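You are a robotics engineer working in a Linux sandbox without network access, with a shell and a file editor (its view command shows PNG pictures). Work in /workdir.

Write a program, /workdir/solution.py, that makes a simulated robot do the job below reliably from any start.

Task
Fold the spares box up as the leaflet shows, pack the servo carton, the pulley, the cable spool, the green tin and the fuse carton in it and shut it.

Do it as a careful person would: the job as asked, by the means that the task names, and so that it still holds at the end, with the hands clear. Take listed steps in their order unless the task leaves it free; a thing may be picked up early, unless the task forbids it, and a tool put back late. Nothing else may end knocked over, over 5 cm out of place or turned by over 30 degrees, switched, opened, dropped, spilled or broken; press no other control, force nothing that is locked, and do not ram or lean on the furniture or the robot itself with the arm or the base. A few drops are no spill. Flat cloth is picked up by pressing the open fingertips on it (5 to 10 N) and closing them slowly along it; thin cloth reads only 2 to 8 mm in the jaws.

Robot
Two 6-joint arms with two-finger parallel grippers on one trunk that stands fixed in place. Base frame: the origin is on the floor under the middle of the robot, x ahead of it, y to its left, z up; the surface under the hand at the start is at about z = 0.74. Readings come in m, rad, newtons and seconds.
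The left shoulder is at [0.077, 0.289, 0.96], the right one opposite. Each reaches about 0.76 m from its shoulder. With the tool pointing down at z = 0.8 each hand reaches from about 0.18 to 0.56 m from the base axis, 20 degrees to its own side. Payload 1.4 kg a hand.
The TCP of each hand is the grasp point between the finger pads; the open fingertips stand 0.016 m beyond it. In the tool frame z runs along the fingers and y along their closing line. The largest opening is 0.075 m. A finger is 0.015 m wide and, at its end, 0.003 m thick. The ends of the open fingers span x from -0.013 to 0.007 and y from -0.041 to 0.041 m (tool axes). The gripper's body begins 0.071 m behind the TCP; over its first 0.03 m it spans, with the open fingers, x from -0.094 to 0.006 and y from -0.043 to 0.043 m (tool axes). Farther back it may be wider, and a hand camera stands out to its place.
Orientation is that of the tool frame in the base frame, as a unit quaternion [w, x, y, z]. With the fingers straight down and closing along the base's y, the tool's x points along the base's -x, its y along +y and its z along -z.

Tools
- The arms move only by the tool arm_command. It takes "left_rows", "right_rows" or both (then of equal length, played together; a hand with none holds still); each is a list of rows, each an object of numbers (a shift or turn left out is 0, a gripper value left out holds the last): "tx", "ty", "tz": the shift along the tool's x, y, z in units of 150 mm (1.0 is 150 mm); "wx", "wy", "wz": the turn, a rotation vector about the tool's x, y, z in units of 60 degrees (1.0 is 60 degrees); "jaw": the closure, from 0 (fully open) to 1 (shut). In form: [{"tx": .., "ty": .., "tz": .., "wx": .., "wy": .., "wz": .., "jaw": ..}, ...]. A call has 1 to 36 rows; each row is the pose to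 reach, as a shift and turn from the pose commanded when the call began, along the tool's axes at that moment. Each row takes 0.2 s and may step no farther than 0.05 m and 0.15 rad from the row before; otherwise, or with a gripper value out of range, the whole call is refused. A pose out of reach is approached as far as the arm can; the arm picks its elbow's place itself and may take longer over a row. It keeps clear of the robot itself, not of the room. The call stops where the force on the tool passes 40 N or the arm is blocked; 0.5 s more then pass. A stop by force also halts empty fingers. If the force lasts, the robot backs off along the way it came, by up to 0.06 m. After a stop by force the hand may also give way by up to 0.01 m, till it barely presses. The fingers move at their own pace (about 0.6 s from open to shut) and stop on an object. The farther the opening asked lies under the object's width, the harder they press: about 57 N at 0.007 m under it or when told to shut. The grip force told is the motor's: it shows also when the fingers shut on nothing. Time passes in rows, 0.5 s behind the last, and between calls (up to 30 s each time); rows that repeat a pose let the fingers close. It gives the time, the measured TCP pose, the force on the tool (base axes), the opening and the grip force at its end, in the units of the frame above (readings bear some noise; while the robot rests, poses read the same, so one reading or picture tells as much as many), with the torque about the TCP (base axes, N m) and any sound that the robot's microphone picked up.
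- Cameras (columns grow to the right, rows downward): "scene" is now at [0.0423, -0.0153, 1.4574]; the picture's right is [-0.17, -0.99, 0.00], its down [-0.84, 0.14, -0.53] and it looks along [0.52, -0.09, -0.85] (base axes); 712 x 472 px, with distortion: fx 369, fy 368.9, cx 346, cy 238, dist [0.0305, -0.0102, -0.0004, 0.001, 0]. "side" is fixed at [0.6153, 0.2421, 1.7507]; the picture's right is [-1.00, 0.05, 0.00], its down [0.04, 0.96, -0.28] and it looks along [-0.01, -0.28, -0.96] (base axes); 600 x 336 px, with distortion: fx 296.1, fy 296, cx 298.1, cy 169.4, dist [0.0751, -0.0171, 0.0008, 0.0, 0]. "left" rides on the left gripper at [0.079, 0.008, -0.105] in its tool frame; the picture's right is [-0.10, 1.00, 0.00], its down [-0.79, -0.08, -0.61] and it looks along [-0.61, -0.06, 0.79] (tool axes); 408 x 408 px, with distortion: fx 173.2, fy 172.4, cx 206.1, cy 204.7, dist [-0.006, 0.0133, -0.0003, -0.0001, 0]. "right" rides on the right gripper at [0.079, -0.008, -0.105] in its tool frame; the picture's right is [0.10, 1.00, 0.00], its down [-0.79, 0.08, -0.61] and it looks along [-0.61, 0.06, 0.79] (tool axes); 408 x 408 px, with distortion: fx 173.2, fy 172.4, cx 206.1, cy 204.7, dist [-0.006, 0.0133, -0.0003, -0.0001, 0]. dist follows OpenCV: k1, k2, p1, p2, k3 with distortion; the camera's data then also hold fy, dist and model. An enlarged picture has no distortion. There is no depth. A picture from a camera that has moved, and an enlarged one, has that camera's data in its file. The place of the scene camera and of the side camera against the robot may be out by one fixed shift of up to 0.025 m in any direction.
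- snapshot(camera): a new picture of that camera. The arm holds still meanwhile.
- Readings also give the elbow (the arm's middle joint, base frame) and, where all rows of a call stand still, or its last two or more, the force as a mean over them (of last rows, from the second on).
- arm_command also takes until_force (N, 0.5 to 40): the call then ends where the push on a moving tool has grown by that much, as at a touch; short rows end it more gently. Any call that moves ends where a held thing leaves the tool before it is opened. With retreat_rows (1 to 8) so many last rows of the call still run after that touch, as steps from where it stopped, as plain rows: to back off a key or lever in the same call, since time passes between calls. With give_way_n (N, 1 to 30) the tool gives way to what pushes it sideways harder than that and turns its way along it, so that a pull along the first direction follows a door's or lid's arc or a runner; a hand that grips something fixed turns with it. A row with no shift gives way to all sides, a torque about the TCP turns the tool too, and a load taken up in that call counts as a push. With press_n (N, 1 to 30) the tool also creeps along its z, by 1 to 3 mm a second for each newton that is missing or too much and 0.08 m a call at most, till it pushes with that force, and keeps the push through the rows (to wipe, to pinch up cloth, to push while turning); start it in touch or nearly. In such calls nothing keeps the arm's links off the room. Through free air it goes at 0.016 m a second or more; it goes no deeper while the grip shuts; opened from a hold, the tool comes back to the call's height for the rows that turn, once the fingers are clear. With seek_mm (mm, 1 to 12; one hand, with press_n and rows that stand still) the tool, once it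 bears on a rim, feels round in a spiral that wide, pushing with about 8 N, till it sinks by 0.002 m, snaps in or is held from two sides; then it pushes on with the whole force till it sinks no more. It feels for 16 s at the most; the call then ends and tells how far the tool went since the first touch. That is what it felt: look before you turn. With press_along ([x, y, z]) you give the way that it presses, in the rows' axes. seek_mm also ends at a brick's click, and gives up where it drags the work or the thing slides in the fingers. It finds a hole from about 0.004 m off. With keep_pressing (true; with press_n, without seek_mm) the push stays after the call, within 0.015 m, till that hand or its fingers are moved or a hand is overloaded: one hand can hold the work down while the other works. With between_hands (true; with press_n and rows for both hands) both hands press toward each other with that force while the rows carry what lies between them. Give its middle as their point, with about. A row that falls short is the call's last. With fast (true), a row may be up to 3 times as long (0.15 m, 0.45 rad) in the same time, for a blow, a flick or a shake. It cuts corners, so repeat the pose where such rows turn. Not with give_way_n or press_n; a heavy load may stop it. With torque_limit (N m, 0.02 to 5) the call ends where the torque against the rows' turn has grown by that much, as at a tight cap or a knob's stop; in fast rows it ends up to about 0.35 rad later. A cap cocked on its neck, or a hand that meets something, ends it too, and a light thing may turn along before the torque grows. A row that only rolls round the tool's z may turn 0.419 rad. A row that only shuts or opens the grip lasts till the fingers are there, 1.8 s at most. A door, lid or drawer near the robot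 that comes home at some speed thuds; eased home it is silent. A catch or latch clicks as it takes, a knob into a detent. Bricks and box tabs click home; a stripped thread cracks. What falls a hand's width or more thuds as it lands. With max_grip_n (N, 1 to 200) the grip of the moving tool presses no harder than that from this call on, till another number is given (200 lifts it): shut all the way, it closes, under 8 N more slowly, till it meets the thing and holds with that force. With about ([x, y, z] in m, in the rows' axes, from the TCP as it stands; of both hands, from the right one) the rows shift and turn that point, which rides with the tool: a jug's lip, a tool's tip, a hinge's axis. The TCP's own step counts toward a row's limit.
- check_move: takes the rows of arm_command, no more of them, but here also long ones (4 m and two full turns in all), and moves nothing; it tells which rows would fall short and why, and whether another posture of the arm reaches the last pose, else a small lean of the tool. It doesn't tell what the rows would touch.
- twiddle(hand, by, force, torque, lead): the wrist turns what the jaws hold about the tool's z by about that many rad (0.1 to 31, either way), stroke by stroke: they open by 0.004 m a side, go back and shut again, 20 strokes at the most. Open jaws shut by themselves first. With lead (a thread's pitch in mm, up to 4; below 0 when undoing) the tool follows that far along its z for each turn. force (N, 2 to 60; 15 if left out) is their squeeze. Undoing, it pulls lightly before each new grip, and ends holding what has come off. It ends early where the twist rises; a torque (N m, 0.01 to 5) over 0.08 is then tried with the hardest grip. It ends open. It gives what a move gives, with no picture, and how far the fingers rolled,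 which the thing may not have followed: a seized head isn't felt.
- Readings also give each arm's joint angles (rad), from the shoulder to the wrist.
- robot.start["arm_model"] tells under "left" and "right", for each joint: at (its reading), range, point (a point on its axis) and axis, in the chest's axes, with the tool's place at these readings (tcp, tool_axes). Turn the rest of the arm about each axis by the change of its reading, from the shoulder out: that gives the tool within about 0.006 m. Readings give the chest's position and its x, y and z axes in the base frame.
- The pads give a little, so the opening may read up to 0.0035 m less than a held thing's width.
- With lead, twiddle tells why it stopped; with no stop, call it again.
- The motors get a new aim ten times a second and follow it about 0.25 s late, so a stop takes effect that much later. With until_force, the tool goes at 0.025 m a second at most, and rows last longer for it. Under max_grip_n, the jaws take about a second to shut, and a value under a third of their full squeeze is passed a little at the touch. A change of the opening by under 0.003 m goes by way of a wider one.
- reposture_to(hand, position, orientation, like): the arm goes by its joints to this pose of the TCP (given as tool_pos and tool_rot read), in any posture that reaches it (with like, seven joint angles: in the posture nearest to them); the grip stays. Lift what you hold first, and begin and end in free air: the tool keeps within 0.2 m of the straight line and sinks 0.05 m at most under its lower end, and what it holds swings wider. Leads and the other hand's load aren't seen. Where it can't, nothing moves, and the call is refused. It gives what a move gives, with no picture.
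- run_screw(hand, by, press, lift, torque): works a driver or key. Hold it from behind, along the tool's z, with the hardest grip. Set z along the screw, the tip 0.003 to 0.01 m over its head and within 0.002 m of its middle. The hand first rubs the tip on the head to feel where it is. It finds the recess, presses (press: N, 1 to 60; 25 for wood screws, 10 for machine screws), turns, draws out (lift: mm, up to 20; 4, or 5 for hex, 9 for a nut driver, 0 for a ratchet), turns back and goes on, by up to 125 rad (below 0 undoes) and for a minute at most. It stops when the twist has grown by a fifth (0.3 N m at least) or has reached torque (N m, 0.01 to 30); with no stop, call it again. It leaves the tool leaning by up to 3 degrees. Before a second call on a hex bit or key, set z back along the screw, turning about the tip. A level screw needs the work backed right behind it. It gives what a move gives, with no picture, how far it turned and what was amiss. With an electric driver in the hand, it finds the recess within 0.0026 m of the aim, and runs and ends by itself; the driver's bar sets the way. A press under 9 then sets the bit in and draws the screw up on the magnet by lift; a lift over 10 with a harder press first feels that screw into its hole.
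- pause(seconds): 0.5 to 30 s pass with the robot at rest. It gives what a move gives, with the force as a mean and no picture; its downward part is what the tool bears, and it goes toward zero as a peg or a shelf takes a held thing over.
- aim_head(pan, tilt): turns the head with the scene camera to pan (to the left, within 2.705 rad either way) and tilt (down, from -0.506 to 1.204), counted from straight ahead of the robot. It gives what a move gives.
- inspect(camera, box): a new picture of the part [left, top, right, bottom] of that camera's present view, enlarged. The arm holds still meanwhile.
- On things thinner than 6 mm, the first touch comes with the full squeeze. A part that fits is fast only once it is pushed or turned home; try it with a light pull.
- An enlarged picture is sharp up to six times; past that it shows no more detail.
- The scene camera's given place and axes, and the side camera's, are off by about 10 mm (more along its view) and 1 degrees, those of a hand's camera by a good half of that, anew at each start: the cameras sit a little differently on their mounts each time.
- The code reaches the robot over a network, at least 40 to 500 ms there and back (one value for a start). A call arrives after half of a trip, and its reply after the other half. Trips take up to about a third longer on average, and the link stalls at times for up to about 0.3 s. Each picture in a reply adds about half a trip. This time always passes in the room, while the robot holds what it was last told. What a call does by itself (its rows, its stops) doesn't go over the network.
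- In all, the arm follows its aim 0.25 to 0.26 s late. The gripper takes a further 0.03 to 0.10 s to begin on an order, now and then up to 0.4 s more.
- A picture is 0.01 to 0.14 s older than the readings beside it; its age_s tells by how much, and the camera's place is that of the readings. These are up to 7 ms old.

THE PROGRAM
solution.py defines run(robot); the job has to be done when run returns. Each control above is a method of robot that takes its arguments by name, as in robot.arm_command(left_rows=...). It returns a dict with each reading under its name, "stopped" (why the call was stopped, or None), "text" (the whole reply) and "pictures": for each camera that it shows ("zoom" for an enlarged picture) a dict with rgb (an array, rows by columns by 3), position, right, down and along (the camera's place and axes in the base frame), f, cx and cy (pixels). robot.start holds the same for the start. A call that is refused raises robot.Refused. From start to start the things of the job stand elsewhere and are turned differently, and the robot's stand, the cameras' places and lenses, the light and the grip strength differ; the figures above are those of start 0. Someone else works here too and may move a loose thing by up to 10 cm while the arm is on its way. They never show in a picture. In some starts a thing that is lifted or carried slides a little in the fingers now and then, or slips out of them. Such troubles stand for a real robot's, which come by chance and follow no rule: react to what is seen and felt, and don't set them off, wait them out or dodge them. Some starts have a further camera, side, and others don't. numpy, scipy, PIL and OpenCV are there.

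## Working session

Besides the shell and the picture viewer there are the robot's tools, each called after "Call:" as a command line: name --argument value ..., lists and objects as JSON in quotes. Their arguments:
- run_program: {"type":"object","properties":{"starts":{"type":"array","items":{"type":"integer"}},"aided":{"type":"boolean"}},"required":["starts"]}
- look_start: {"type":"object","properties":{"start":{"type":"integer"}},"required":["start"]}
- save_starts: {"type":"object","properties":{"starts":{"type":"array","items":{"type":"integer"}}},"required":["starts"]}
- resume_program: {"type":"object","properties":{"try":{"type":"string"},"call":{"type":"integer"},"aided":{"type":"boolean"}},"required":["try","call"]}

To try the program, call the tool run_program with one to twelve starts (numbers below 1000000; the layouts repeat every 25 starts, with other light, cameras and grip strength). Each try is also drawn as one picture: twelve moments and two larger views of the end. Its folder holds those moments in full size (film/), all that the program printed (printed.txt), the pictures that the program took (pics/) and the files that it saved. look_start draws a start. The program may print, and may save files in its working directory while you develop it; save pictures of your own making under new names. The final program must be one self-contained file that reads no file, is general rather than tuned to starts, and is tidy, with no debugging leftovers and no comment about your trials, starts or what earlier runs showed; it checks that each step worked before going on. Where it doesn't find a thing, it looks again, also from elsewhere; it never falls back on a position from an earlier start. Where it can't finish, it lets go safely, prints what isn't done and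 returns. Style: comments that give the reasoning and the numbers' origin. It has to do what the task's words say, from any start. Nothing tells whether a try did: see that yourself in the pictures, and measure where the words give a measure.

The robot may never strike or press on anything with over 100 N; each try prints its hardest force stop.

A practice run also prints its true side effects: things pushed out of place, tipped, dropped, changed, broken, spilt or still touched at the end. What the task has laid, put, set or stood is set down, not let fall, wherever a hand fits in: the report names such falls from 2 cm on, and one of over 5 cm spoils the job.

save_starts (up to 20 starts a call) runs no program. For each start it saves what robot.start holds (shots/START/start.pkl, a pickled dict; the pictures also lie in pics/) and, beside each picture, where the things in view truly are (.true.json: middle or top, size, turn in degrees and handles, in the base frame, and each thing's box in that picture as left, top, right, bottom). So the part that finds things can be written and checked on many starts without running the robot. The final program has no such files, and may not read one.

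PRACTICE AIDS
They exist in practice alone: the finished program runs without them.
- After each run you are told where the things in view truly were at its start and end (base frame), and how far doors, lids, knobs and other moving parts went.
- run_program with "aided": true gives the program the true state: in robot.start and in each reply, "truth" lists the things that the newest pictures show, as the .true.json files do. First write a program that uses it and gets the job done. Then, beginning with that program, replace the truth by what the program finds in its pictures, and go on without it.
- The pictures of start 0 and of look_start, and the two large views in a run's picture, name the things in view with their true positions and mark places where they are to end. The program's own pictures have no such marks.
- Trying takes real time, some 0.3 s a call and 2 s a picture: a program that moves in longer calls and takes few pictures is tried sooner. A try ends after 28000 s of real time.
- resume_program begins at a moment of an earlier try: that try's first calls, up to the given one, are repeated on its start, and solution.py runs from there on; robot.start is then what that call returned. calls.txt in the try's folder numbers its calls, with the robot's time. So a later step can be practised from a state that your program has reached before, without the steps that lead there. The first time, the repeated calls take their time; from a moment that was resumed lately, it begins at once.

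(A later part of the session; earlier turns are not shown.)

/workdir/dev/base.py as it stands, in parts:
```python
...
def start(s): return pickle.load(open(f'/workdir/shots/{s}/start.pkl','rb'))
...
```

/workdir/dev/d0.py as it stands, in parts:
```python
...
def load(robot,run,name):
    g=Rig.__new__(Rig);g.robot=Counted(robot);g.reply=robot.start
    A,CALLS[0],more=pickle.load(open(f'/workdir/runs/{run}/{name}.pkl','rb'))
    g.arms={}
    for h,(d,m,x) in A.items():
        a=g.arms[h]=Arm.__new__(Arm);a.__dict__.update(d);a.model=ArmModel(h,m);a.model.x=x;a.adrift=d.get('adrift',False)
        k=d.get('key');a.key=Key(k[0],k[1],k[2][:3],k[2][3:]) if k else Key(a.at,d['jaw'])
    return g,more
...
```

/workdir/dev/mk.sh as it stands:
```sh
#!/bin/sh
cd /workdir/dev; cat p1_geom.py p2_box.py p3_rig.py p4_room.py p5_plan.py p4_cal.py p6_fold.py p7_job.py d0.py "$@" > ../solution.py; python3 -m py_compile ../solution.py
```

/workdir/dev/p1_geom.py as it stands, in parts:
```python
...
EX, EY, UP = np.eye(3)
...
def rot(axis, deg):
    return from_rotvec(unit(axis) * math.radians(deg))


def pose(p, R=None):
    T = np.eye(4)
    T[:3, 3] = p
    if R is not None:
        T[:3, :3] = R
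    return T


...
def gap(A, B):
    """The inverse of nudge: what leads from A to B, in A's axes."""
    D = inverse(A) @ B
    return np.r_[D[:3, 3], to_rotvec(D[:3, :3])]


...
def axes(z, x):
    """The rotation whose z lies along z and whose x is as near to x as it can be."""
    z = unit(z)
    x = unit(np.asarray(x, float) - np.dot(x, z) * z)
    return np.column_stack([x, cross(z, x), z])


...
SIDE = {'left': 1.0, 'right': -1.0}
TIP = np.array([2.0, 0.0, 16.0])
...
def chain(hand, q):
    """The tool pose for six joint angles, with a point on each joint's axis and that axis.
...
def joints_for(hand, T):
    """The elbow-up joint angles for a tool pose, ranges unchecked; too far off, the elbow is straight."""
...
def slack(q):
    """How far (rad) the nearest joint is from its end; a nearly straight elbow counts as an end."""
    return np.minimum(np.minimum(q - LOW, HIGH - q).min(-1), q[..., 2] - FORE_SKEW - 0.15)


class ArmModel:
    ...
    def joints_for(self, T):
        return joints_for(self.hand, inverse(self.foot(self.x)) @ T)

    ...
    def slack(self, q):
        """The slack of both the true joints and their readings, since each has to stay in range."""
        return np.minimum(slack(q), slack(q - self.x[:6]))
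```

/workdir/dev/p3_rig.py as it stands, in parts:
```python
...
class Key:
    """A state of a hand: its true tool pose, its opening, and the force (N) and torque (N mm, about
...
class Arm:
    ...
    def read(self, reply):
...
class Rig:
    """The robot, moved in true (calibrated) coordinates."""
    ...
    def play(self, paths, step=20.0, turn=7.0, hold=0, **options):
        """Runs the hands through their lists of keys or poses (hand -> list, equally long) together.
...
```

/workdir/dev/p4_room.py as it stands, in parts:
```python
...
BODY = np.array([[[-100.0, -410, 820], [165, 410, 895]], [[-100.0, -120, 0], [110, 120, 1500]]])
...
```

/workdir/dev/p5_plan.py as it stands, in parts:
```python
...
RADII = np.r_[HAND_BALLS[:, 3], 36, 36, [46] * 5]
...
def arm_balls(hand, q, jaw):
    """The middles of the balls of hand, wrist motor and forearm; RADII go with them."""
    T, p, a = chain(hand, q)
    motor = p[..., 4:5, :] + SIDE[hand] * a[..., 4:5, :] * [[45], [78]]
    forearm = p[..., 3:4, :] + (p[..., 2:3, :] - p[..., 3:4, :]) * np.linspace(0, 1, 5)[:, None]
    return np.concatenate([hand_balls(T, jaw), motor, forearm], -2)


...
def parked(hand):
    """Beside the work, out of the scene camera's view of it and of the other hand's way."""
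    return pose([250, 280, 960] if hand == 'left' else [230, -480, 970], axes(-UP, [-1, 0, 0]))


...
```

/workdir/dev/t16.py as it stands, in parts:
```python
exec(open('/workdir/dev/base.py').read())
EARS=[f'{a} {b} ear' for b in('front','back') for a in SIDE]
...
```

```bash
cd /workdir/dev; sed -n 1,260p p7_job.py
```

```text
# ---------------------------------------------------------------- the job

# A step that scores this much is done where the box stands.
EASY = 14.0


class Job:
    def __init__(self, rig):
        self.rig, self.angles = rig, {}
        self.box = self.room = self.scene = None

    # ------------------------------------------------------------ looking

    def look_round(self):
        """Finds the blank, calibrates the arms and the scene camera on it, and maps the room."""
        rig = self.rig
        rig.take(rig.robot.aim_head(pan=0.0, tilt=1.0))
        pictures = [rig.picture('scene')]
        rig.play({hand: [Key(parked(hand), 75)] for hand in SIDE}, step=40, hold=1)
        camera, why = pictures[0].told, 'the blank is not in view'
        for _ in range(4):
            pictures.append(rig.picture('scene'))
            before = find_blank(pictures[-1], camera)
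            if before is None:
                continue
            box = camera @ inverse(before.camera)
            box = on_table(*box[:2, 3], yaw_of(box))
            # Till the camera is calibrated, things may stand 35 mm from where they seem to.
            self.room = Room(pictures, camera, box, doubt=35)
            try:
                self.box = calibrate(rig, self.room, box, pictures)
            except Failed as failure:
                why = str(failure)
                log('FAILED', why)
                self.park()
                continue
            pictures.append(rig.picture('scene'))
            after = fit_box(pictures[-1], before.camera, spread(25, 1.5), widest=5)
            corners = [pictures[-1].flat(apply(inverse(fit.camera), RIM[::100])) for fit in (before, after)]
            if after.share > 0.7 and np.abs(corners[0] - corners[1]).max() < 2.5:
                self.scene = self.box @ after.camera
                self.room = Room(pictures, self.scene, self.box)
                return
            why = 'the blank was moved meanwhile'
            log('FAILED', why)
        raise Failed(why)

    def refresh(self, hand, doubt=None, guesses=({},), mm=8.0, deg=3.0):
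        """Measures the box's place, and the creases in doubt, from the hand camera as it stands."""
        arm = self.rig[hand]
        camera, picture = arm.camera, self.rig.picture(hand)
        doubt = {**{k: 6.0 for k, a in self.angles.items() if a and a != 90}, **(doubt or {})}

        def best_fit(box):
            guess = inverse(box) @ camera
            cov = level_play(guess, mm, deg) + spread(1.0, 0.4)
            return max((fit_box(picture, guess, cov, {**self.angles, **more}, doubt, widest=14) for more in guesses), key=lambda fit: fit.count)

        fit = best_fit(self.box)
        if fit.share < 0.75:
            box = search_box(picture, camera, self.angles, self.box)
            fit = max(fit, fit if box is None else best_fit(box), key=lambda fit: fit.count)
        seen = camera @ inverse(fit.camera)
        # Keep the spot under the fingers exact when the pose is laid flat on the table.
        spot = apply(inverse(seen), [*arm.at[:2, 3], TABLE_Z])
        log('   fit', hand, fit.count, round(fit.share, 2), f'dz{spot[2]:.1f}', *[f"{''.join(w[0] for w in k.split())}{fit.angles[k]:.0f}({fit.doubt[k]:.0f})" for k in doubt if fit.doubt[k] < 0.8 * doubt[k]])
        if fit.count < 120 or fit.share < 0.55:
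            raise Failed('the box does not look as it should')
        self.box = on_table(*(arm.at[:3, 3] - rot(UP, yaw_of(seen)) @ spot)[:2], yaw_of(seen))
        log('   box', self.box[:2, 3], round(yaw_of(self.box), 1))
        return fit

    def view(self, spot, distance):
        """Brings a hand camera to look at a spot (in the box frame); returns that hand."""
        choice = choose(self.rig, self.room, self.box, Ways(viewpoints(np.asarray(spot, float), distance), box_points(self.angles)))
        if choice is None:
            raise Failed('no hand can get a view there')
        self.park(other(choice.hand))
        self.go(choice.hand, choice.way.keys[0].within(self.box))
        return choice.hand

    def relocate(self):
        """Finds the box with the scene camera, and measures it anew from above."""
        picture = self.rig.picture('scene')
        for near in (self.box, None):
            box = search_box(picture, self.scene, self.angles, near)
            if box is not None:
                self.box = box
                hand = self.view([0, 50, 0], 330)
                try:
                    return self.measure(hand)
                except Failed:
                    self.park()
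        raise Failed('the box cannot be found')

    def measure(self, hand):
        """Measures every crease that is free to move and can be made out, trying several shapes where it may have sprung."""
        if 'back' in self.angles and self.angles['back'] < 90:
            self.measure_back(hand, 33)
        elif 'top' in self.angles and self.angles.get('front') != 90:
            self.measure_front(hand)
        doubt = {name: 15.0 for name, angle in self.angles.items() if angle != 90 and name in (*SIDES, *EARS, *TUCKS)}
        fit = self.refresh(hand, doubt)
        self.angles.update({name: max(0.0, fit.angles[name]) for name in doubt if fit.doubt[name] < 4})

    def measure_front(self, hand):
        shapes = ((0, 25, 0), (15, 30, 0), (35, 32, 0), (55, 40, 10), (55, 55, 45), (75, 70, 80), (89, 80, 100))
        names = ('front', 'top', 'inner')
        fit = self.refresh(hand, dict.fromkeys(names, 12), [dict(zip(names, shape)) for shape in shapes])
        self.angles.update({name: max(0.0, fit.angles[name]) for name in names})

    def measure_back(self, hand, rest):
        """Finds out whether the tray stands tipped or the lid is in the air, and at what angle."""
        guesses = [{'floor': a, 'back': 0} for a in (rest, rest + 8)] + [{'floor': 0, 'back': a} for a in (rest, rest / 2, 0)]
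        fit = self.refresh(hand, {'floor': 8, 'back': 8}, guesses)
        bend = max(fit.angles['floor'] + fit.angles['back'], 0)
        self.angles.update({'floor': bend, 'back': 0} if fit.angles['floor'] > 12 else {'floor': 0, 'back': bend})

    # ------------------------------------------------------------ getting about

    def go(self, hand, key, load=0.0):
        walls, back = box_points(self.angles), inverse(np.eye(4) if self.box is None else self.box)
        travel(self.rig, self.room, hand, key, lambda points: walls.query(apply(back, points))[0], load)

    def park(self, *hands):
        for hand in hands or SIDE:
            if np.abs(gap(self.rig[hand].key.T, parked(hand))[:3]).max() > 10:
                self.go(hand, Key(parked(hand)))

    def clear(self):
        """Lets go of whatever the hands touch, lifts them off the work and parks them."""
        for hand, arm in self.rig.arms.items():
            height = arm.at[2, 3] - TABLE_Z
            if height < 110:
                key = Key(arm.at, min(75.0, arm.width + 25) if arm.width > 1 else 0)
                self.rig.move(hand, key, key, key, key.raised(min(80, 120 - height)), step=12, hold=1)
        self.park()

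    def begin(self, choice, doubt=None):
        """Brings the hand over its work and looks at it, with the other one parked or holding the box."""
        rig, hand, helper, planned = self.rig, choice.hand, other(choice.hand), self.box

        def look(which):
            fit = self.refresh(which, doubt)
            if np.linalg.norm(apply(self.box, RIM[::100]) - apply(planned, RIM[::100]), axis=1).max() > 45:
                raise Failed('the box is not where it was')
            return fit

        if choice.hold is None:
            self.park(helper)
        else:
            self.park(hand)
            self.go(helper, choice.hold.keys[0].within(self.box))
            look(helper)
            key = choice.hold.keys[1].within(self.box)
            if key.jaw:
                stopped = (rig.move(helper, key.raised(60), key.raised(0)) or rig.grip(helper, 0, 5, max_grip_n=200)
                           or rig.move(helper, key.with_jaw(0), hold=1))
            else:
                stopped = rig.move(helper, key.raised(60), key.raised(8), key.raised(0), key, step=14, hold=1)
            T(self, helper, 'holds')
            if stopped:
                raise Failed(f'the {helper} hand could not take hold of the box')
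        self.go(hand, choice.way.keys[0].within(self.box))
        return look(hand)

    def let_go(self, choice):
        helper = other(choice.hand)
        key = self.rig[helper].key.raised(0)
        jaw = choice.hold.keys[1].jaw
        self.rig.move(helper, key, *[key.with_jaw(jaw)] * 3, key.raised(75).with_jaw(jaw))

    def slide(self, path):
        """Drags the box by a side wall along these poses, taking a new grip where an arm's range ends."""
        rig, grips = self.rig, slide_grips(self.angles, (0, -15, 15, -30, 30), (0, -30, 30))
        while len(path) > 1:
            best = None
            for hand, arm in rig.arms.items():
                margins = np.minimum.accumulate(grips.margins(arm.model, self.room, path))
                values = np.where(margins >= TIGHT, margins - grips.cost + 4 * np.arange(len(path))[:, None], -np.inf)
                values[0], values[-1] = -np.inf, values[-1] + 8
                end, way = np.unravel_index(values.argmax(), values.shape)
                if values[end, way] > (best.score if best else -np.inf):
                    best, last = Choice(values[end, way], hand, grips.ways[way]), end
            if best is None:
                raise Failed('no hand can slide the box on')
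            hand, G = best.hand, best.way.keys[1].T
            self.begin(best)
            stopped = (rig.move(hand, Key(self.box @ G, 30).raised(50), Key(self.box @ G, 30)) or rig.grip(hand, 0, 5, max_grip_n=40)
                       or rig.move(hand, *[Key(box @ G, 0) for box in path[1:last + 1]], step=12, turn=4, hold=1))
            T(self, hand, f'slid {last}/{len(path) - 1}')
            if stopped:
                raise Failed('the box would not slide')
            self.box, path = path[last], path[last:]
            rig.move(hand, *[Key(self.box @ G, 30)] * 3, Key(self.box @ G).raised(70), hold=1)
            self.refresh(hand)

    def next_move(self, names, later):
        """The easiest of these moves and how to do it; the box is slid to a better place first if that helps."""
        steps = {name: plan_step(name, self.angles) for name in names}

        def easiest():
            choices = {name: step.choose(self.rig, self.room, self.box) for name, step in steps.items()}
            name = max(names, key=lambda name: choices[name].score if choices[name] else -np.inf)
            return name, choices[name]

        name, choice = easiest()
        if (choice is None or choice.score < EASY) and any(self.angles.get(side, 0) > 55 for side in SIDES):
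            ahead, then = dict(self.angles), []
            for group in (names, *later):
                then += [plan_step(name, ahead) for name in group if group is not names]
                for done in group:
                    ahead.update(LEAVES[done])
            slides = Slides(self.rig, self.room, self.box, self.angles, slide_grips(self.angles, (0, -30, 30), (0,)))
            path, score = best_place(self.rig, self.room, slides, list(steps.values()), then)
            if path is not None and (choice is None or score > choice.score + 2):
                self.slide(path)
                name, choice = easiest()
        if choice is None:
            raise Failed(f'no hand can get at the {name}')
        log('==', name, choice.hand, round(choice.score), 'cost', round(choice.way.cost, 1), choice.hold and (round(choice.hold.cost, 1), choice.hold.keys[1].jaw), 't', round(self.rig.reply['time_s']))
        return name, choice

    def work(self, names, *later):
        """Does these moves in any order. After a failure the hands are cleared and the box is measured anew."""
        todo, failures, lost = list(names), 0, False
        while todo:
            try:
                if lost:
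                    self.clear()
                    self.relocate()
                    lost = False
                name, choice = self.next_move(todo, later)
                self.do(name, choice)
                todo.remove(name)
            except Failed as failure:
                failures, lost = failures + 1, True
                log('FAILED', failure, changes(self.rig.reply))
                if failures > 3 + len(names):
                    raise

    def do(self, name, choice):
        if name in SIDES:
            self.crease(name, choice, 45, 77.5, 145)
        elif name in TUCKS:
            self.crease(name, choice, 35.2 if name == 'flap' else 36.2, *TUCK[name])
        elif name in EARS:
            self.ear(name, choice)
        elif name == 'top':
            self.crease(name, choice, 50.4, 22)
        else:
            {'front': self.front, 'tabs': self.tabs, 'back': self.back, 'floor': self.lay_down, 'lid': self.shut}[name](choice)

    # ------------------------------------------------------------ folding

    def stroke(self, hand, s, length, rest, tilts):
        """Lifts a flap from its rest by tilting the hand. Returns the hand's tilt, or None if it was stopped."""
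        rig, arm, press = self.rig, self.rig[hand], s.press
```

```bash
cd /workdir/dev; sed -n 260,481p p7_job.py; cat base.py sm.sh lg.sh mm.py
```

```text
        rig, arm, press = self.rig, self.rig[hand], s.press

        def span(tilt):
            rise = min(length, s.inset * sin(max(tilt, 0)) + length * sin(rest))
            return s.inset * cos(tilt) + max(1.5, math.sqrt(length ** 2 - rise ** 2))

        # The jaws take up their slack under a light press, since tips that slide under load trip the
        # force stop. The squeeze acts against the pinning tip's friction, about half of the press.
        reach, shove = span(0), press / 4 if rest < 15 else 0
        if (rig.move(hand, s.key(-3, 75, press=0, above=8), s.key(-3, 75, press=0, above=3), s.key(-3, 75, press=0),
                     *[s.key(-3, 75, press=6)] * 2, *[s.key(-3, reach, reach - 2, press=6)] * 4, s.key(-3, reach, reach - 2, press=press / 1.5),
                     *[s.key(-3, reach, reach - 2, shove=shove)] * 2, *[s.key(-3, reach, reach - 9, shove=shove)] * 2,
                     step=14, max_grip_n=0.46 * press + shove / 2)):
            T(self, hand, 'stopped')
            return None
        short = min(0.0, arm.width + 1.5 - span(0))
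        stopped = rig.move(hand, *[s.key(t, span(t), span(t) + short - 9, shove=shove) for t in tilts])
        T(self, hand, f'stroke {span(tilts[-1]):.0f}')
        return None if stopped else tilts[-1]

    def press_over(self, hand, s, bend):
        """Presses a standing flap over, with the inner tip far enough in for the flap's edge to pass."""
        rig = self.rig
        angles = np.linspace(90, bend, 6)
        if not rig.move(hand, s.key(0, 75, press=0, above=8), s.key(0, 75, press=0), *[s.key(0, 75, press=10)] * 2,
                        *[s.over(a, min(s.press, a / 7)) for a in angles], step=3, turn=4, hold=1, max_grip_n=16):
            rig.pause(SET)
        T(self, hand, f'over {bend:.0f}')
        rig.move(hand, s.over(120, 10), s.over(90, 8), s.key(10, 75, press=4), step=6)

    def crease(self, name, choice, length, least, bend=None):
        """Folds a flap that lies on the table till it rests at 'least' degrees or more.

        With a bend, it is stood up and then pressed over that far, which has to be done at least once.
        """
        rig, hand, s = self.rig, choice.hand, choice.way.straddle
        creases = {name: 15, 'inner': 10} if name == 'top' else {name: 15}
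        self.angles.setdefault(name, 0.0)
        fit, presses = self.begin(choice, creases), 0
        for _ in range(14):
            self.angles.update({k: max(0.0, fit.angles[k]) for k in creases})
            rest = self.angles[name] + 0.87 * self.angles['inner'] if name == 'top' else self.angles[name]
            log('  rest', round(rest), changes(rig.reply))
            # Pressing it over again adds less each time, so the demand eases.
            if rest >= least - 2 * max(presses - 1, 0) and (presses or not bend):
                return
            if bend and rest > 50:
                s = s.moved(min(length, 71 - length * cos(rest)), self.box)
                rig.move(hand, s.key(0, 75, press=0, above=55), s.key(0, 75, press=0, above=20))
                self.press_over(hand, s, bend)
                self.angles[name], presses = bend * KEPT, presses + 1
            else:
                s = s.moved(min(68.5 - length * cos(rest), 75 - length), self.box)
                rig.move(hand, s.key(-3, 75, press=0, above=20))
                # While the flap is flat, only the pad's last 3 mm bear on it, so that stroke is short. The
                # wall top shares its bend with the inner wall, and needs a long one to keep any of it.
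                tilts = (0, 3, 6, 10, 14, 18) if rest < 6 else (2, 8, 13, 19, 25, 30)
                tilt = self.stroke(hand, s, length, rest, tilts if bend else (*tilts, tilts[-1] / 2 + 18, 37)) or 0
                if not tilt:
                    s.press = max(15.0, s.press - 3)
                self.angles[name] = min(rest + 15, 45) if bend else self.angles[name] + 8
                # Under about 25 degrees of rest, closing the jaws only drags the box along.
                if bend and tilt and rest > 22 and not rig.move(hand, s.closed(30), s.closed(34), step=3, hold=2):
                    self.angles[name] = 60
                if tilt and (self.angles[name] == 60 or not bend):
                    rig.pause(SET / 2)
                    T(self, hand, 'held')
                rig.move(hand, s.key(tilt, 75, press=8), s.key(tilt / 3, 75, press=0, above=3))
            rig.move(hand, s.key(0, 75, press=0, above=70), hold=1)
            fit = self.refresh(hand, creases, [{}, {name: rest}])
        raise Failed(f'the {name} would not fold')

    def ear(self, name, choice):
        rig, hand, side = self.rig, choice.hand, PANELS[name][0]
        self.angles.setdefault(name, 0.0)
        self.angles[side] = min(self.begin(choice).angles[side], 89)
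        keys = [key.within(self.box) for key in ear_keys(name, self.angles[side], choice.way.lean, choice.way.rolls, 10)[0]]
        stopped = rig.move(hand, keys[0].raised(50), *keys, hold=1)
        T(self, hand, 'bent')
        if stopped or rig[hand].lag > 18:
            raise Failed(f'the {name} jammed')
        rig.settle(hand, 2.5)
        rig.pause(SET)
        T(self, hand, 'held')
        rig.move(hand, keys[9].raised(0), keys[8].raised(0), keys[8].raised(60), hold=1)
        self.let_go(choice)
        fit = self.refresh(hand, {name: 15}, [{name: angle} for angle in (88, 45, 0)])
        T(self, hand, 'left')
        # An ear that is well in hardly shows against the card behind it.
        self.angles[name] = fit.angles[name] if fit.doubt[name] < 5 else 88
        if self.angles[name] < 65:
            raise Failed(f'the {name} sprang back')

    def front(self, choice):
        """Raises the front wall, and rolls its top and the inner wall over the ears."""
        rig, hand, arm, shape = self.rig, choice.hand, self.rig[choice.hand], choice.way.shape
        self.begin(choice)
        for _ in range(3):
            if self.angles.get('front', 0) >= 27:
                break
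            keys = [key.within(self.box) for key in front_keys(RAISE, *shape)]
            rig.move(hand, keys[0].raised(50), keys[0], step=12, hold=1, max_grip_n=200)
            rig.settle(hand)
            if rig.move(hand, *keys[1:], step=6, hold=1):
                raise Failed('the front wall would not rise')
            T(self, hand, 'lift')
            rig.pause(SET / 2)
            start = front_keys(ROLL, *shape)[0].within(self.box)
            rig.move(hand, *[key.raised(0).with_jaw(30) for key in keys[-2:3:-1]], keys[4].raised(50).with_jaw(30), start.raised(30), hold=1)
            self.measure_front(hand)
            T(self, hand, 'lifted')
        else:
            raise Failed('the front wall would not stay up')
        keys = [key.within(self.box) for key in front_keys(ROLL, *shape)]
        rig.move(hand, keys[0].raised(30), keys[0], step=12, hold=1, max_grip_n=200)
        rig.settle(hand)
        for k, key in enumerate(keys[1:8]):
            if rig.move(hand, key, step=8, hold=1):
                raise Failed('the front wall would not roll')
            T(self, hand, f'key {k + 1}')
        for _ in range(4):
            rig.move(hand, *keys[8:10], step=6, hold=1)
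            short = arm.at[2, 3] - keys[9].T[2, 3]
            T(self, hand, 'down')
            rig.move(hand, keys[10] if short < 8 else keys[10].raised(short), step=4, hold=2)
            T(self, hand, 'closed')
            if short < 8:
                break
            rig.move(hand, keys[8].raised(short - 12), step=6)
        rig.grip(hand, 0, 8)
        T(self, hand, 'pinched')
        # Front wall, ears and inner wall together are 9 mm thick.
        doubled = 6 < arm.width < 12
        rig.grip(hand, 30, 3)
        rig.move(hand, arm.key.raised(70), hold=1)
        self.let_go(choice)
        T(self, hand, 'left')
        if not doubled:
            raise Failed('the inner wall did not go down')
        self.angles.update(LEAVES['front'])

    def tabs(self, choice):
        rig, hand = self.rig, choice.hand
        self.begin(choice)
        key = choice.way.keys[1].within(self.box)
        rig.move(hand, key.raised(14), hold=1)
        rig.settle(hand)
        rig.move(hand, key.raised(3), *[key.raised(0).towards(key, s) for s in (0.25, 0.5, 0.75, 1)], step=4, hold=4)
        T(self, hand, 'pressed')
        rig.move(hand, key.raised(0), key.raised(60), hold=1)
        if rig.clicks < 2:
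            raise Failed('the tabs did not click home')

    def tip(self, choice, turns):
        """Takes the tray through these angles by a side wall. It may turn in the pinch; then it is put back."""
        rig, hand, G = self.rig, choice.hand, choice.way.G
        self.begin(choice)
        key = tipping(G, turns[0]).with_jaw(30).within(self.box)
        rig.move(hand, key.raised(50), key.raised(0), hold=1)
        rig.settle(hand, 2.5)
        rig.grip(hand, 0, 6, max_grip_n=200)
        for start, deg in zip(turns, turns[1:]):
            rig.move(hand, *[tipping(G, a).within(self.box) for a in np.linspace(start, deg, 9)[1:]], turn=5, hold=1)
            T(self, hand, f'tipped {deg}')
            self.angles.update({'floor': deg, 'back': 0})
            if deg == max(turns):
                rig.pause(SET)
            elif deg > start:
                reached = self.refresh(hand, {'floor': 10}, [{'floor': deg * part} for part in (1, 0.6, 0.2)]).angles['floor']
                if reached < deg - 8:
                    rig.move(hand, *[tipping(G, a).within(self.box) for a in np.linspace(deg, deg - reached, 4)], turn=5)
                    break
        key = rig[hand].key.raised(0)
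        rig.move(hand, key, *[key.with_jaw(30)] * 3, key.raised(70).with_jaw(30), hold=1)
        self.measure_back(hand, 33)
        T(self, hand, 'left')

    def back(self, choice):
        """Bends the back wall's crease by tipping the tray up. It stays tipped, with the lid flat on the table."""
        if not self.angles.get('floor'):
            self.tip(choice, TIP_TURNS)
        if not self.angles['floor']:
            raise Failed('the back wall would not stay bent')

    def lay_down(self, choice):
        if self.angles['floor']:
            self.tip(choice, (self.angles['floor'], 0))
        if self.angles['floor']:
            raise Failed('the box would not stand level')

    def shut(self, choice):
        rig, hand = self.rig, choice.hand
        log('shut', choice.way.shape)
        self.begin(choice, {'back': 8})
        rest = self.angles['back']
        keys = [key.within(self.box) for key in shut_keys([(rest, 16, 14), *SHUT], *choice.way.shape)]
        rig.move(hand, keys[0].raised(0), hold=1)
        rig.settle(hand, 2.5)
        for k, key in enumerate(keys[1:]):
            rig.move(hand, key, step=10, hold=1)
            peek(rig, hand)
            T(self, hand, f'shut {SHUT[k][0]}')
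            if k == LET_GO:
                rig.pause(SET / 2)
                self.let_go(choice)
                self.angles.update(lid_angles(SHUT[k][0]))
                self.park(other(hand))
                peek(rig, hand)
                T(self, hand, 'alone')
        for f in (5, 10):
            rig.move(hand, Key(keys[-1].T, 0, -f * UP), hold=2)
            peek(rig, hand)
            T(self, hand, f'press {f}')
        rig.pause(SET)
        rig.move(hand, keys[-1].raised(0), keys[-1].raised(70), step=8, hold=1)
        for _ in range(3):
            peek(rig, hand)
            T(self, hand, 'left')
            rig.pause(5)


TUCK = {'left wing': (86, 165), 'right wing': (86, 165), 'flap': (86, 165)}
for f in('p1_geom','p2_box','p3_rig','p4_room','p5_plan','p4_cal','p6_fold','p7_job','d0','e3'):exec(compile(open('/workdir/dev/'+f+'.py').read(),f,'exec'))
import json,time,sys
def log(*a): print(*a)
def things(s,cam='scene'): return {t['name']:t for t in json.load(open(f'/workdir/shots/{s}/pics/000_{cam}.true.json'))['things']}
def start(s): return pickle.load(open(f'/workdir/shots/{s}/start.pkl','rb'))
def survey(s):
    d=sorted(glob.glob(f'/workdir/runs/05[2-9]_start{s}/cal.pkl'))
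    if not d: return None
    A,_,m=pickle.load(open(d[-1],'rb'))
    g=Rig.__new__(Rig);g.arms={}
    for h,(dd,mo,x) in A.items():
        a=g.arms[h]=Arm.__new__(Arm);a.__dict__.update(dd);a.model=ArmModel(h,mo);a.model.x=x;k=dd['key'];a.key=Key(k[0],k[1],k[2][:3],k[2][3:])
    ps=[]
    for p in m['pics']: q=Picture.__new__(Picture);q.__dict__.update(p);ps.append(q)
    m['pics']=ps;m['dir']=os.path.dirname(d[-1])
    return g,m
def room_of(s,m):
    f=f'/tmp/room{s}.pkl'
    if not os.path.exists(f): pickle.dump(Room(m['pics'],m['cam'],m['B']).__dict__,open(f,'wb'))
    r=Room.__new__(Room);r.__dict__.update(pickle.load(open(f,'rb')));return r
def draw(room,B=None,angles={}):
    h=room.height;im=np.zeros(h.shape+(3,),'u1');im[room.support>0]=(200,120,60);im[h>0]=(0,200,0);im[h>=60]=(0,0,160);im[h>=150]=(0,0,255);im[h>=999]=(255,255,255)
    if B is not None: im[shadow(pose([0,0,1e6]),B,angles)>0]=(80,160,220)
    im[CELLS[...,0]<165]//=2
    return np.ascontiguousarray(im[::-1,::-1])
def sheet(ims,cols,name='a.png'):
    while len(ims)%cols: ims.append(ims[0]*0)
    cv2.imwrite('/workdir/dev/'+name,np.vstack([np.hstack(ims[i:i+cols]) for i in range(0,len(ims),cols)]))
#!/bin/sh
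# one line per try of a run
for d in /workdir/runs/$1_*; do echo "$(basename $d): $(grep '^==\|^FAILED\|^CRASH\|Failed\|Error\|^place\|^DONE' $d/log.txt | sed 's/^== //; s/ cost .* t / t/; s/) (.*/)/; s/left /L/; s/right /R/; s/ left / l/; s/ right / r/' | cut -c1-${2:-70} | tr '\n' '|')"; done
#!/bin/sh
# lg.sh run_start [width]
d=$(ls -d /workdir/runs/$1* | tail -1); cat $d/log.txt | grep -v '^   box\|^blank' | sed 's/  */ /g' | cut -c1-${2:-170}
# mm.py run cols width n1 n2 ... (picture numbers or a-b) -> dev/a.png
import sys,glob,os
from PIL import Image,ImageDraw
d=sorted(glob.glob('/workdir/runs/*'))[-1] if sys.argv[1]=='last' else glob.glob(f'/workdir/runs/{sys.argv[1]}*')[0]
cols,w=int(sys.argv[2]),int(sys.argv[3]);F=sorted(glob.glob(d+'/pics/*.png'),key=lambda f:int(os.path.basename(f).split('_')[0]))
sel=[]
for a in sys.argv[4:]:
    if a[0]=='-': sel+=F[int(a):];continue
    lo,hi=(a.split('-')+[a])[:2] if '-' in a else (a,a)
    sel+=[f for f in F if int(lo)<=int(os.path.basename(f).split('_')[0])<=int(hi)]
if os.path.exists('/workdir/dev/a.png'): os.remove('/workdir/dev/a.png')
ims=[Image.open(f).convert('RGB') for f in sel];h=max(int(i.size[1]*w/i.size[0]) for i in ims)
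M=Image.new('RGB',(cols*w,h*((len(ims)+cols-1)//cols)))
for k,(f,i) in enumerate(zip(sel,ims)):
    i=i.resize((w,int(i.size[1]*w/i.size[0])),Image.LANCZOS);ImageDraw.Draw(i).text((3,3),os.path.basename(f)[:-4],fill=(255,255,0));M.paste(i,(k%cols*w,k//cols*h))
M.save('/workdir/dev/a.png');print(len(sel))
```

View /workdir/start0/pics/000_scene.png

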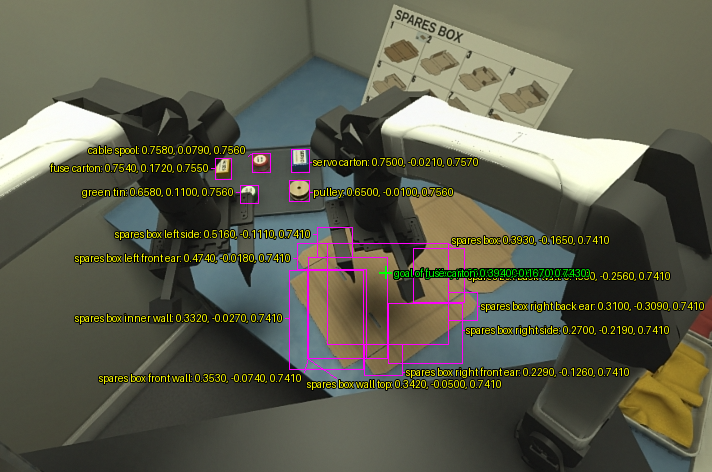

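```bash
cd /workdir/dev; ./lg.sh 054_start16 150 | tail -75; ls /workdir/runs/054_start16; nproc; free -g
```

```text
185 holds at(-61 201 4) lag(1 -1 -1) w0.2 F(-0 -2 19) 
 fit left 326 0.86 dz1.7 ls77(1)
188 bent at(-86 -48 29) lag(8 1 -4) w0.0 F(1 -1 0) lfe=138 
190 held at(-78 -45 26) lag(-1 -2 -0) w0.0 F(1 -0 0) lfe=134 
 fit left 590 0.94 dz-0.3 rs76(1) ls76(0) rfe80(1) lfe76(1)
193 left at(-59 -64 79) lag(-9 -2 8) w0.0 F(0 1 -0) lfe=78 ls=76 
saved ph1 after call 193
== top left 16 cost 0.0 None t 587
 fit left 445 0.99 dz0.3 ls77(1) lbe89(1) lfe73(4) t-1(5) i1(6)
 rest 1 
199 stroke 63 at(-3 -126 18) lag(3 -3 6) w53.5 F(0 -6 19) wt=13 
200 held at(-2 -125 17) lag(2 -4 7) w51.1 F(-0 -5 19) 
 fit left 399 0.99 dz0.2 ls77(1) lbe89(1) t10(5) i1(6)
 rest 12 box (365 99 742 161 0)
206 stroke 61 at(-2 -125 18) lag(2 -1 5) w52.8 F(0 -7 19) iw=11 wt=49 
207 held at(-2 -125 17) lag(2 -2 6) w51.0 F(-0 -6 18) wt=47 box (364 95 742 161 0) 
 fit left 394 0.98 dz0.2 ls77(1) lbe89(1) t20(5) i2(5)
 rest 22 iw=-0 wt=23 box (362 93 742 161 0)
saved ph2 after call 210
== front left 22 cost 0.0 (1.9, 0) t 641
 fit right 672 0.99 dz0.2 ls77(1) lbe90(1) lfe76(1) t23(4) i1(4)
 !! 214 right hand out of reach, approached as far as the arm can: row 10 (row 10: the arm would meet the robot's body; short by 0.04 m and 0.122 rad)
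214 holds at(4 40 5) lag(0 0 0) w0.2 F(0 0 13) 
FAILED the right hand could not take hold of the box 
 !! 216 right hand out of reach, approached as far as the arm can: row 24 (row 24: joint 4 at its end (1 is at the shoulder); short by 0.017 m and 0.0
 fit left 521 0.99 dz0.2 rs75(1) ls76(1) lbe88(1) rbe88(2) rfe79(3) t27(8) i1(9) f-2(2)
 fit left 521 0.99 dz0.8 rs75(1) ls75(1) lbe88(1) rbe88(2) rfe79(3) t24(4)
== front left 17 cost 0.0 (2.6, 0) t 669
 fit right 339 0.9 dz-1.2 ls75(1) lfe78(3) t24(4) i-1(5)
227 holds at(4 42 3) lag(-4 -7 3) w0.2 F(2 4 23) box (339 66 741 161 0) 
 fit left 366 0.99 dz0.5 ls77(1) lbe88(1) t22(3) i-1(4)
232 lift at(0 -60 72) lag(-0 3 -2) w29.9 F(2 -2 2) iw=9 wt=52 fw=66 lfe=82 
 fit left 275 1.0 dz0.3 rs74(5) ls76(1) lbe89(2) t32(8) i0(9) f33(2)
235 lifted at(-0 -160 95) lag(-0 2 1) w9.4 F(1 -1 1) iw=1 wt=27 fw=36 lfe=78 
238 key 1 at(1 -133 76) lag(-1 2 0) w39.4 F(0 -3 3) iw=5 wt=40 fw=44 
239 key 2 at(1 -105 77) lag(-1 1 -1) w51.8 F(1 -2 2) wt=42 fw=67 lfe=82 rfe=83 
240 key 3 at(1 -79 68) lag(-1 4 -1) w51.9 F(-0 -1 3) wt=45 fw=87 lfe=96 rfe=95 
241 key 4 at(1 -68 57) lag(-1 3 -3) w56.9 F(1 -3 6) wt=54 iw=11 fw=93 lfe=108 rfe=108 rs=79 
242 key 5 at(1 -68 50) lag(-1 3 -6) w57.8 F(0 -2 8) wt=63 iw=14 lfe=110 rfe=110 rs=82 
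243 key 6 at(1 -72 34) lag(-1 -1 4) w56.5 F(0 1 6) wt=94 fw=90 lfe=96 rfe=96 rs=91 
244 key 7 at(1 -71 28) lag(-1 2 3) w46.5 F(-1 1 7) wt=98 iw=25 lfe=90 rfe=90 
245 down at(4 -62 4) lag(-4 -2 11) w32.2 F(-1 2 4) iw=50 
246 closed at(5 -71 5) lag(-5 -2 9) w10.6 F(1 -0 -1) iw=108 wt=70 
247 pinched at(5 -72 5) lag(-5 -1 9) w8.3 F(0 0 -1) rs=89 
250 left at(3 -72 78) lag(-3 -1 6) w29.4 F(0 0 -0) iw=61 wt=51 fw=51 lfe=82 rfe=82 rs=83 
saved ph3 after call 250
== tabs left 20 cost 0.0 None t 732
 fit left 583 0.84 dz-7.3
258 pressed at(38 -89 11) lag(-38 16 36) w0.0 F(0 -0 0) fw=32 rfe=77 lfe=75 ls=80 box (321 49 742 164 0) 
FAILED the tabs did not click home 
 fit left 217 0.5 dz-0.5
 fit left 231 0.53 dz-0.6
FAILED the box cannot be found 
 fit left 195 0.47 dz-0.6
 fit left 213 0.49 dz-0.6
FAILED the box cannot be found 
 fit left 203 0.48 dz-0.6
 fit left 220 0.5 dz-0.7
FAILED the box cannot be found 
 fit left 202 0.48 dz-0.6
 fit left 216 0.5 dz-0.8
FAILED the box cannot be found 
CRASH Traceback (most recent call last):
 File "solution.py", line 2111, in run
 try: f(robot)
 File "solution.py", line 2123, in run
 chain_from(j,0)
 File "solution.py", line 2118, in chain_from
 j.work(ph,*PHASES[k+1:k+3]);keep(f'ph{k}',j)
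 File "solution.py", line 1778, in work
 self.relocate()
 File "solution.py", line 1641, in relocate
 raise Failed('the box cannot be found')
<run_path>.Failed: the box cannot be found

cal.pkl
calls.txt
film
film.png
log.txt
ph0.pkl
ph1.pkl
ph2.pkl
ph3.pkl
pics
printed.txt
solution.py
2
               total        used        free      shared  buff/cache   available
Mem:               3           0           3           0           0           3
Swap:              0           0           0
```

```bash
cd /workdir/dev; cat > e5.py <<'EOF'
def run(robot):
    g=Rig(robot);g.play({hand: [Key(parked(hand), 75)] for hand in SIDE}, step=40, hold=1)
    rng=np.random.default_rng(int(abs(robot.start['left_tool_pos'][0])*1e6+robot.start['right_tool_pos'][2]*1e4));out=[]
    for n in range(260):
        hand=('left','right')[n%2];s=SIDE[hand]
        while 1:
            R=axes(rot([*rng.normal(size=2),0],55*math.sqrt(rng.uniform()))@-UP,[*rng.normal(size=2),0])
            T=pose([rng.uniform(130,420),s*rng.uniform(-200,450),rng.uniform(742,900)],R);q=joints_for(hand,T)
            if slack(q)<0.05: continue
            b=arm_balls(hand,q,75)
            d=min((np.linalg.norm(b-np.clip(b,lo,hi),axis=-1)-RADII).min() for lo,hi in BODY)
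            if d<45 or (q[2]>2.3 and rng.uniform()<.5) or rng.uniform()<.06: break
        qa=joints_for(hand,g[hand].sent);mid=joints_for(hand,pose([400,s*200,900],axes(-UP,[-1,0,0])))
        Q=np.r_[np.linspace(qa,mid,4)[1:],np.linspace(mid,q,34)[1:]];tcp=pose(-TIP)
        jaw=float(rng.choice([0,1]))
        rows=[dict(zip(('tx','ty','tz','wx','wy','wz','jaw'),map(float,np.r_[gap(g[hand].sent@tcp,X@tcp)/np.repeat([150.,math.pi/3],3),jaw]))) for X in chain(hand,Q)[0]]
        try: r=robot.check_move(**{hand+'_rows':rows})['text']
        except robot.Refused as e: r='REFUSED '+str(e)
        out.append((hand,Q,jaw,r))
    pickle.dump(out,open('probe.pkl','wb'))
EOF
./mk.sh e3.py e5.py
```

```text
(no output)
```

Call:
run_program --starts '[16,6]'

```text
start 16: the program ran to its end; ended at 35 s after 261 calls; force stops 0; side effects: none; picture: runs/055_start16/film.png
truly, at the start (base frame, m): spares box middle [0.343, 0.111, 0.741], turned -84.0 degrees; servo carton middle [0.406, 0.399, 0.757], turned 139.0 degrees; spares box inside top [0.345, 0.112, 0.743], turned -84.0 degrees; pulley middle [0.334, 0.469, 0.756], turned 139.0 degrees; cable spool middle [0.473, 0.474, 0.756], turned 139.0 degrees; green tin middle [0.412, 0.559, 0.756], turned 139.0 degrees; fuse carton middle [0.526, 0.551, 0.755], turned 139.0 degrees; spares box right front ear middle [0.257, -0.033, 0.741], turned to -0.0 degrees (shut 90.0, open 0.0); spares box front wall middle [0.244, 0.1, 0.741], turned to -0.0 degrees (shut 90.0, open 0.0); spares box wall top middle [0.219, 0.098, 0.741], turned to -0.0 degrees (shut 90.0, open 0.0); spares box inner wall middle [0.193, 0.095, 0.741], turned to -0.0 degrees (shut 90.0, open 0.0); spares box right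 side middle [0.358, -0.022, 0.741], turned to 0.0 degrees (shut 90.0, open 0.0); spares tray middle [0.432, 0.503, 0.746], turned 139.0 degrees; spares box left side middle [0.328, 0.245, 0.741], turned to 0.0 degrees (shut 90.0, open 0.0); spares box right back ear middle [0.456, -0.011, 0.741], turned to 0.0 degrees (shut 90.0, open 0.0); spares box back wall middle [0.442, 0.122, 0.741], turned to -0.0 degrees (shut 90.0, open 0.0)
truly, at the end (base frame, m): spares box middle [0.343, 0.111, 0.741], turned -84.0 degrees; servo carton middle [0.406, 0.399, 0.757], turned 139.0 degrees; spares box inside top [0.345, 0.112, 0.743], turned -84.0 degrees; pulley middle [0.334, 0.469, 0.756], turned 139.0 degrees; cable spool middle [0.473, 0.474, 0.756], turned 139.0 degrees; green tin middle [0.412, 0.559, 0.756], turned 139.0 degrees; fuse carton middle [0.526, 0.551, 0.755], turned 139.0 degrees; spares box left front ear middle [0.227, 0.233, 0.741], turned to -0.0 degrees (shut 90.0, open 0.0); spares box left side middle [0.328, 0.245, 0.741], turned to 0.0 degrees (shut 90.0, open 0.0); spares box left back ear middle [0.426, 0.255, 0.741], turned to 0.0 degrees (shut 90.0, open 0.0); spares box front wall middle [0.244, 0.1, 0.741], turned to -0.0 degrees (shut 90.0, open 0.0); spares box wall top middle [0.219, 0.098, 0.741], turned to -0.0 degrees (shut 90.0, open 0.0); spares box inner wall middle [0.193, 0.095, 0.741], turned to -0.0 degrees (shut 90.0, open 0.0); spares box back wall middle [0.442, 0.122, 0.741], turned to -0.0 degrees (shut 90.0, open 0.0); teal t-shirt middle [0.439, -0.674, 0.77]; spares box left lid wing middle [0.524, 0.256, 0.741], turned to 0.0 degrees (shut 90.0, open 0.0)
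truly, parts that move: spares box right front ear turns from 90 (shut) to 0 (open) degrees: -0 at the start, -0 to -0 on the way, -0 at the end; spares box front wall turns from 90 (shut) to 0 (open) degrees: -0 at the start, -0 to -0 on the way, -0 at the end; spares box wall top turns from 90 (shut) to 0 (open) degrees: -0 at the start, -0 to -0 on the way, -0 at the end; spares box inner wall turns from 90 (shut) to 0 (open) degrees: -0 at the start, -0 to -0 on the way, -0 at the end; spares box right side turns from 90 (shut) to 0 (open) degrees: 0 at the start, 0 to 0 on the way, 0 at the end; spares box left side turns from 90 (shut) to 0 (open) degrees: 0 at the start, 0 to 0 on the way, 0 at the end; spares box right back ear turns from 90 (shut) to 0 (open) degrees: 0 at the start, 0 to 0 on the way, 0 at the end; spares box back wall turns from 90 (shut) to 0 (open) degrees: -0 at the start, -0 to -0 on the way, -0 at the end

start 6: the program ran to its end; ended at 68 s after 261 calls; force stops 0; side effects: none; picture: runs/055_start6/film.png
truly, at the start (base frame, m): spares box middle [0.256, -0.249, 0.741], turned -142.0 degrees; servo carton middle [0.597, -0.156, 0.757], turned 130.0 degrees; spares box inside top [0.257, -0.25, 0.743], turned -142.0 degrees; pulley middle [0.537, -0.076, 0.756], turned 130.0 degrees; cable spool middle [0.676, -0.093, 0.756], turned 130.0 degrees; green tin middle [0.63, 0.001, 0.756], turned 130.0 degrees; fuse carton middle [0.741, -0.026, 0.755], turned 130.0 degrees; spares box back wall middle [0.317, -0.327, 0.741], turned to -0.0 degrees (shut 90.0, open 0.0); spares box left side middle [0.362, -0.166, 0.741], turned to 0.0 degrees (shut 90.0, open 0.0); spares box left front ear middle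 [0.299, -0.086, 0.741], turned to -0.0 degrees (shut 90.0, open 0.0); spares box left back ear middle [0.422, -0.244, 0.741], turned to 0.0 degrees (shut 90.0, open 0.0); spares box front wall middle [0.195, -0.17, 0.741], turned to -0.0 degrees (shut 90.0, open 0.0); spares box wall top middle [0.179, -0.15, 0.741], turned to -0.0 degrees (shut 90.0, open 0.0); spares box lid middle [0.375, -0.401, 0.741], turned to 0.0 degrees (shut 90.0, open 0.0); spares box right side middle [0.15, -0.331, 0.741], turned to 0.0 degrees (shut 90.0, open 0.0); spares box right back ear middle [0.211, -0.409, 0.741], turned to 0.0 degrees (shut 90.0, open 0.0)
truly, at the end (base frame, m): spares box middle [0.256, -0.249, 0.741], turned -142.0 degrees; servo carton middle [0.597, -0.156, 0.757], turned 130.0 degrees; spares box inside top [0.257, -0.25, 0.743], turned -142.0 degrees; pulley middle [0.537, -0.076, 0.756], turned 130.0 degrees; cable spool middle [0.676, -0.093, 0.756], turned 130.0 degrees; green tin middle [0.63, 0.001, 0.756], turned 130.0 degrees; fuse carton middle [0.741, -0.026, 0.755], turned 130.0 degrees; spares box right lid wing middle [0.279, -0.48, 0.741], turned to 0.0 degrees (shut 90.0, open 0.0); spares box right back ear middle [0.211, -0.409, 0.741], turned to 0.0 degrees (shut 90.0, open 0.0); spares box lid middle [0.375, -0.401, 0.741], turned to 0.0 degrees (shut 90.0, open 0.0); spares box right side middle [0.15, -0.331, 0.741], turned to 0.0 degrees (shut 90.0, open 0.0); spares box back wall middle [0.317, -0.327, 0.741], turned to -0.0 degrees (shut 90.0, open 0.0); spares box lid flap middle [0.43, -0.472, 0.741], turned to 0.0 degrees (shut 90.0, open 0.0); yellow duster middle [0.04, -0.677, 0.756]; wash dish middle [0.044, -0.679,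 0.753], turned -135.0 degrees; box leaflet middle [0.556, -0.588, 0.873], turned -130.0 degrees
truly, parts that move: spares box back wall turns from 90 (shut) to 0 (open) degrees: -0 at the start, -0 to -0 on the way, -0 at the end; spares box left side turns from 90 (shut) to 0 (open) degrees: 0 at the start, 0 to 0 on the way, 0 at the end; spares box left front ear turns from 90 (shut) to 0 (open) degrees: -0 at the start, -0 to -0 on the way, -0 at the end; spares box left back ear turns from 90 (shut) to 0 (open) degrees: 0 at the start, 0 to 0 on the way, 0 at the end; spares box front wall turns from 90 (shut) to 0 (open) degrees: -0 at the start, -0 to -0 on the way, -0 at the end; spares box wall top turns from 90 (shut) to 0 (open) degrees: -0 at the start, -0 to -0 on the way, -0 at the end; spares box lid turns from 90 (shut) to 0 (open) degrees: 0 at the start, 0 to 0 on the way, 0 at the end; spares box right side turns from 90 (shut) to 0 (open) degrees: 0 at the start, 0 to 0 on the way, 0 at the end
```

```bash
cd /workdir/dev; cat > t17.py <<'EOF'
exec(open('/workdir/dev/base.py').read())
import re
D=sum([pickle.load(open(f,'rb')) for f in glob.glob('/workdir/runs/055_*/probe.pkl')],[])
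from collections import Counter
print(Counter(re.sub(r'[\d.]+','#',d[3].split('\n')[0])[:170] for d in D).most_common(12))
for d in D[:6]: print(d[3][:400])
EOF
python3 t17.py
```

```text
[('every row is in reach', 305), ("right hand would fall short: row #, #, #, #, #, #, # (row #: the arm would meet the robot's body; short by # m and # rad; no clear posture reaches the last pose from here", 16), ("left hand would fall short: row # (row #: the arm would meet the robot's body; short by # m and # rad; no clear posture reaches the last pose from here; it does with the ", 10), ("left hand would fall short: row #, #, #, #, #, #, # (row #: the arm would meet the robot's body; short by # m and # rad; no clear posture reaches the last pose from here)", 8), ("left hand would fall short: row #, #, #, # (row #: the arm would meet the robot's body; short by # m and # rad; no clear posture reaches the last pose from here)", 8), ("right hand would fall short: row #, # (row #: the arm would meet the robot's body; short by # m and # rad; no clear posture reaches the last pose from here)", 8), ("right hand would fall short: row #, #, #, #, #, #, #, #, # (row #: the arm would meet the robot's body; short by # m and # rad; no clear posture reaches the last pose fro", 8), ("right hand would fall short: row #, #, #, #, # (row #: the arm would meet the robot's body; short by # m and # rad; no clear posture reaches the last pose from here)", 8), ("left hand would fall short: row #, #, #, # (row #: the arm would meet the robot's body; short by # m and # rad; no clear posture reaches the last pose from here; it does ", 7), ("right hand would fall short: row #, #, #, #, #, #, #, # (row #: the arm would meet the robot's body; short by # m and # rad; no clear posture reaches the last pose from h",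 7), ("left hand would fall short: row #, #, #, #, # (row #: the arm would meet the robot's body; short by # m and # rad; no clear posture reaches the last pose from here)", 7), ("right hand would fall short: row #, #, # (row #: the arm would meet the robot's body; short by # m and # rad; no clear posture reaches the last pose from here)", 7)]
left hand would fall short: row 30, 31, 32, 33, 34, 35, 36 (row 30: the arm would meet the robot's body; short by 0.01 m and 0.052 rad; no clear posture reaches the last pose from here)
every row is in reach
left hand would fall short: row 33, 34, 35, 36 (row 33: the arm would meet the robot's body; short by 0.007 m and 0.017 rad; no clear posture reaches the last pose from here; it does with the tool turned by [-0.244, 0.052, 0.052] rad about the base axes)
right hand would fall short: row 33, 34, 35, 36 (row 33: the arm would meet the other arm; short by 0.018 m and 0.07 rad; no clear posture reaches the last pose from here; it does with the tool turned by [0.175, 0.035, -0.192] rad about the base axes)
every row is in reach
every row is in reach
```

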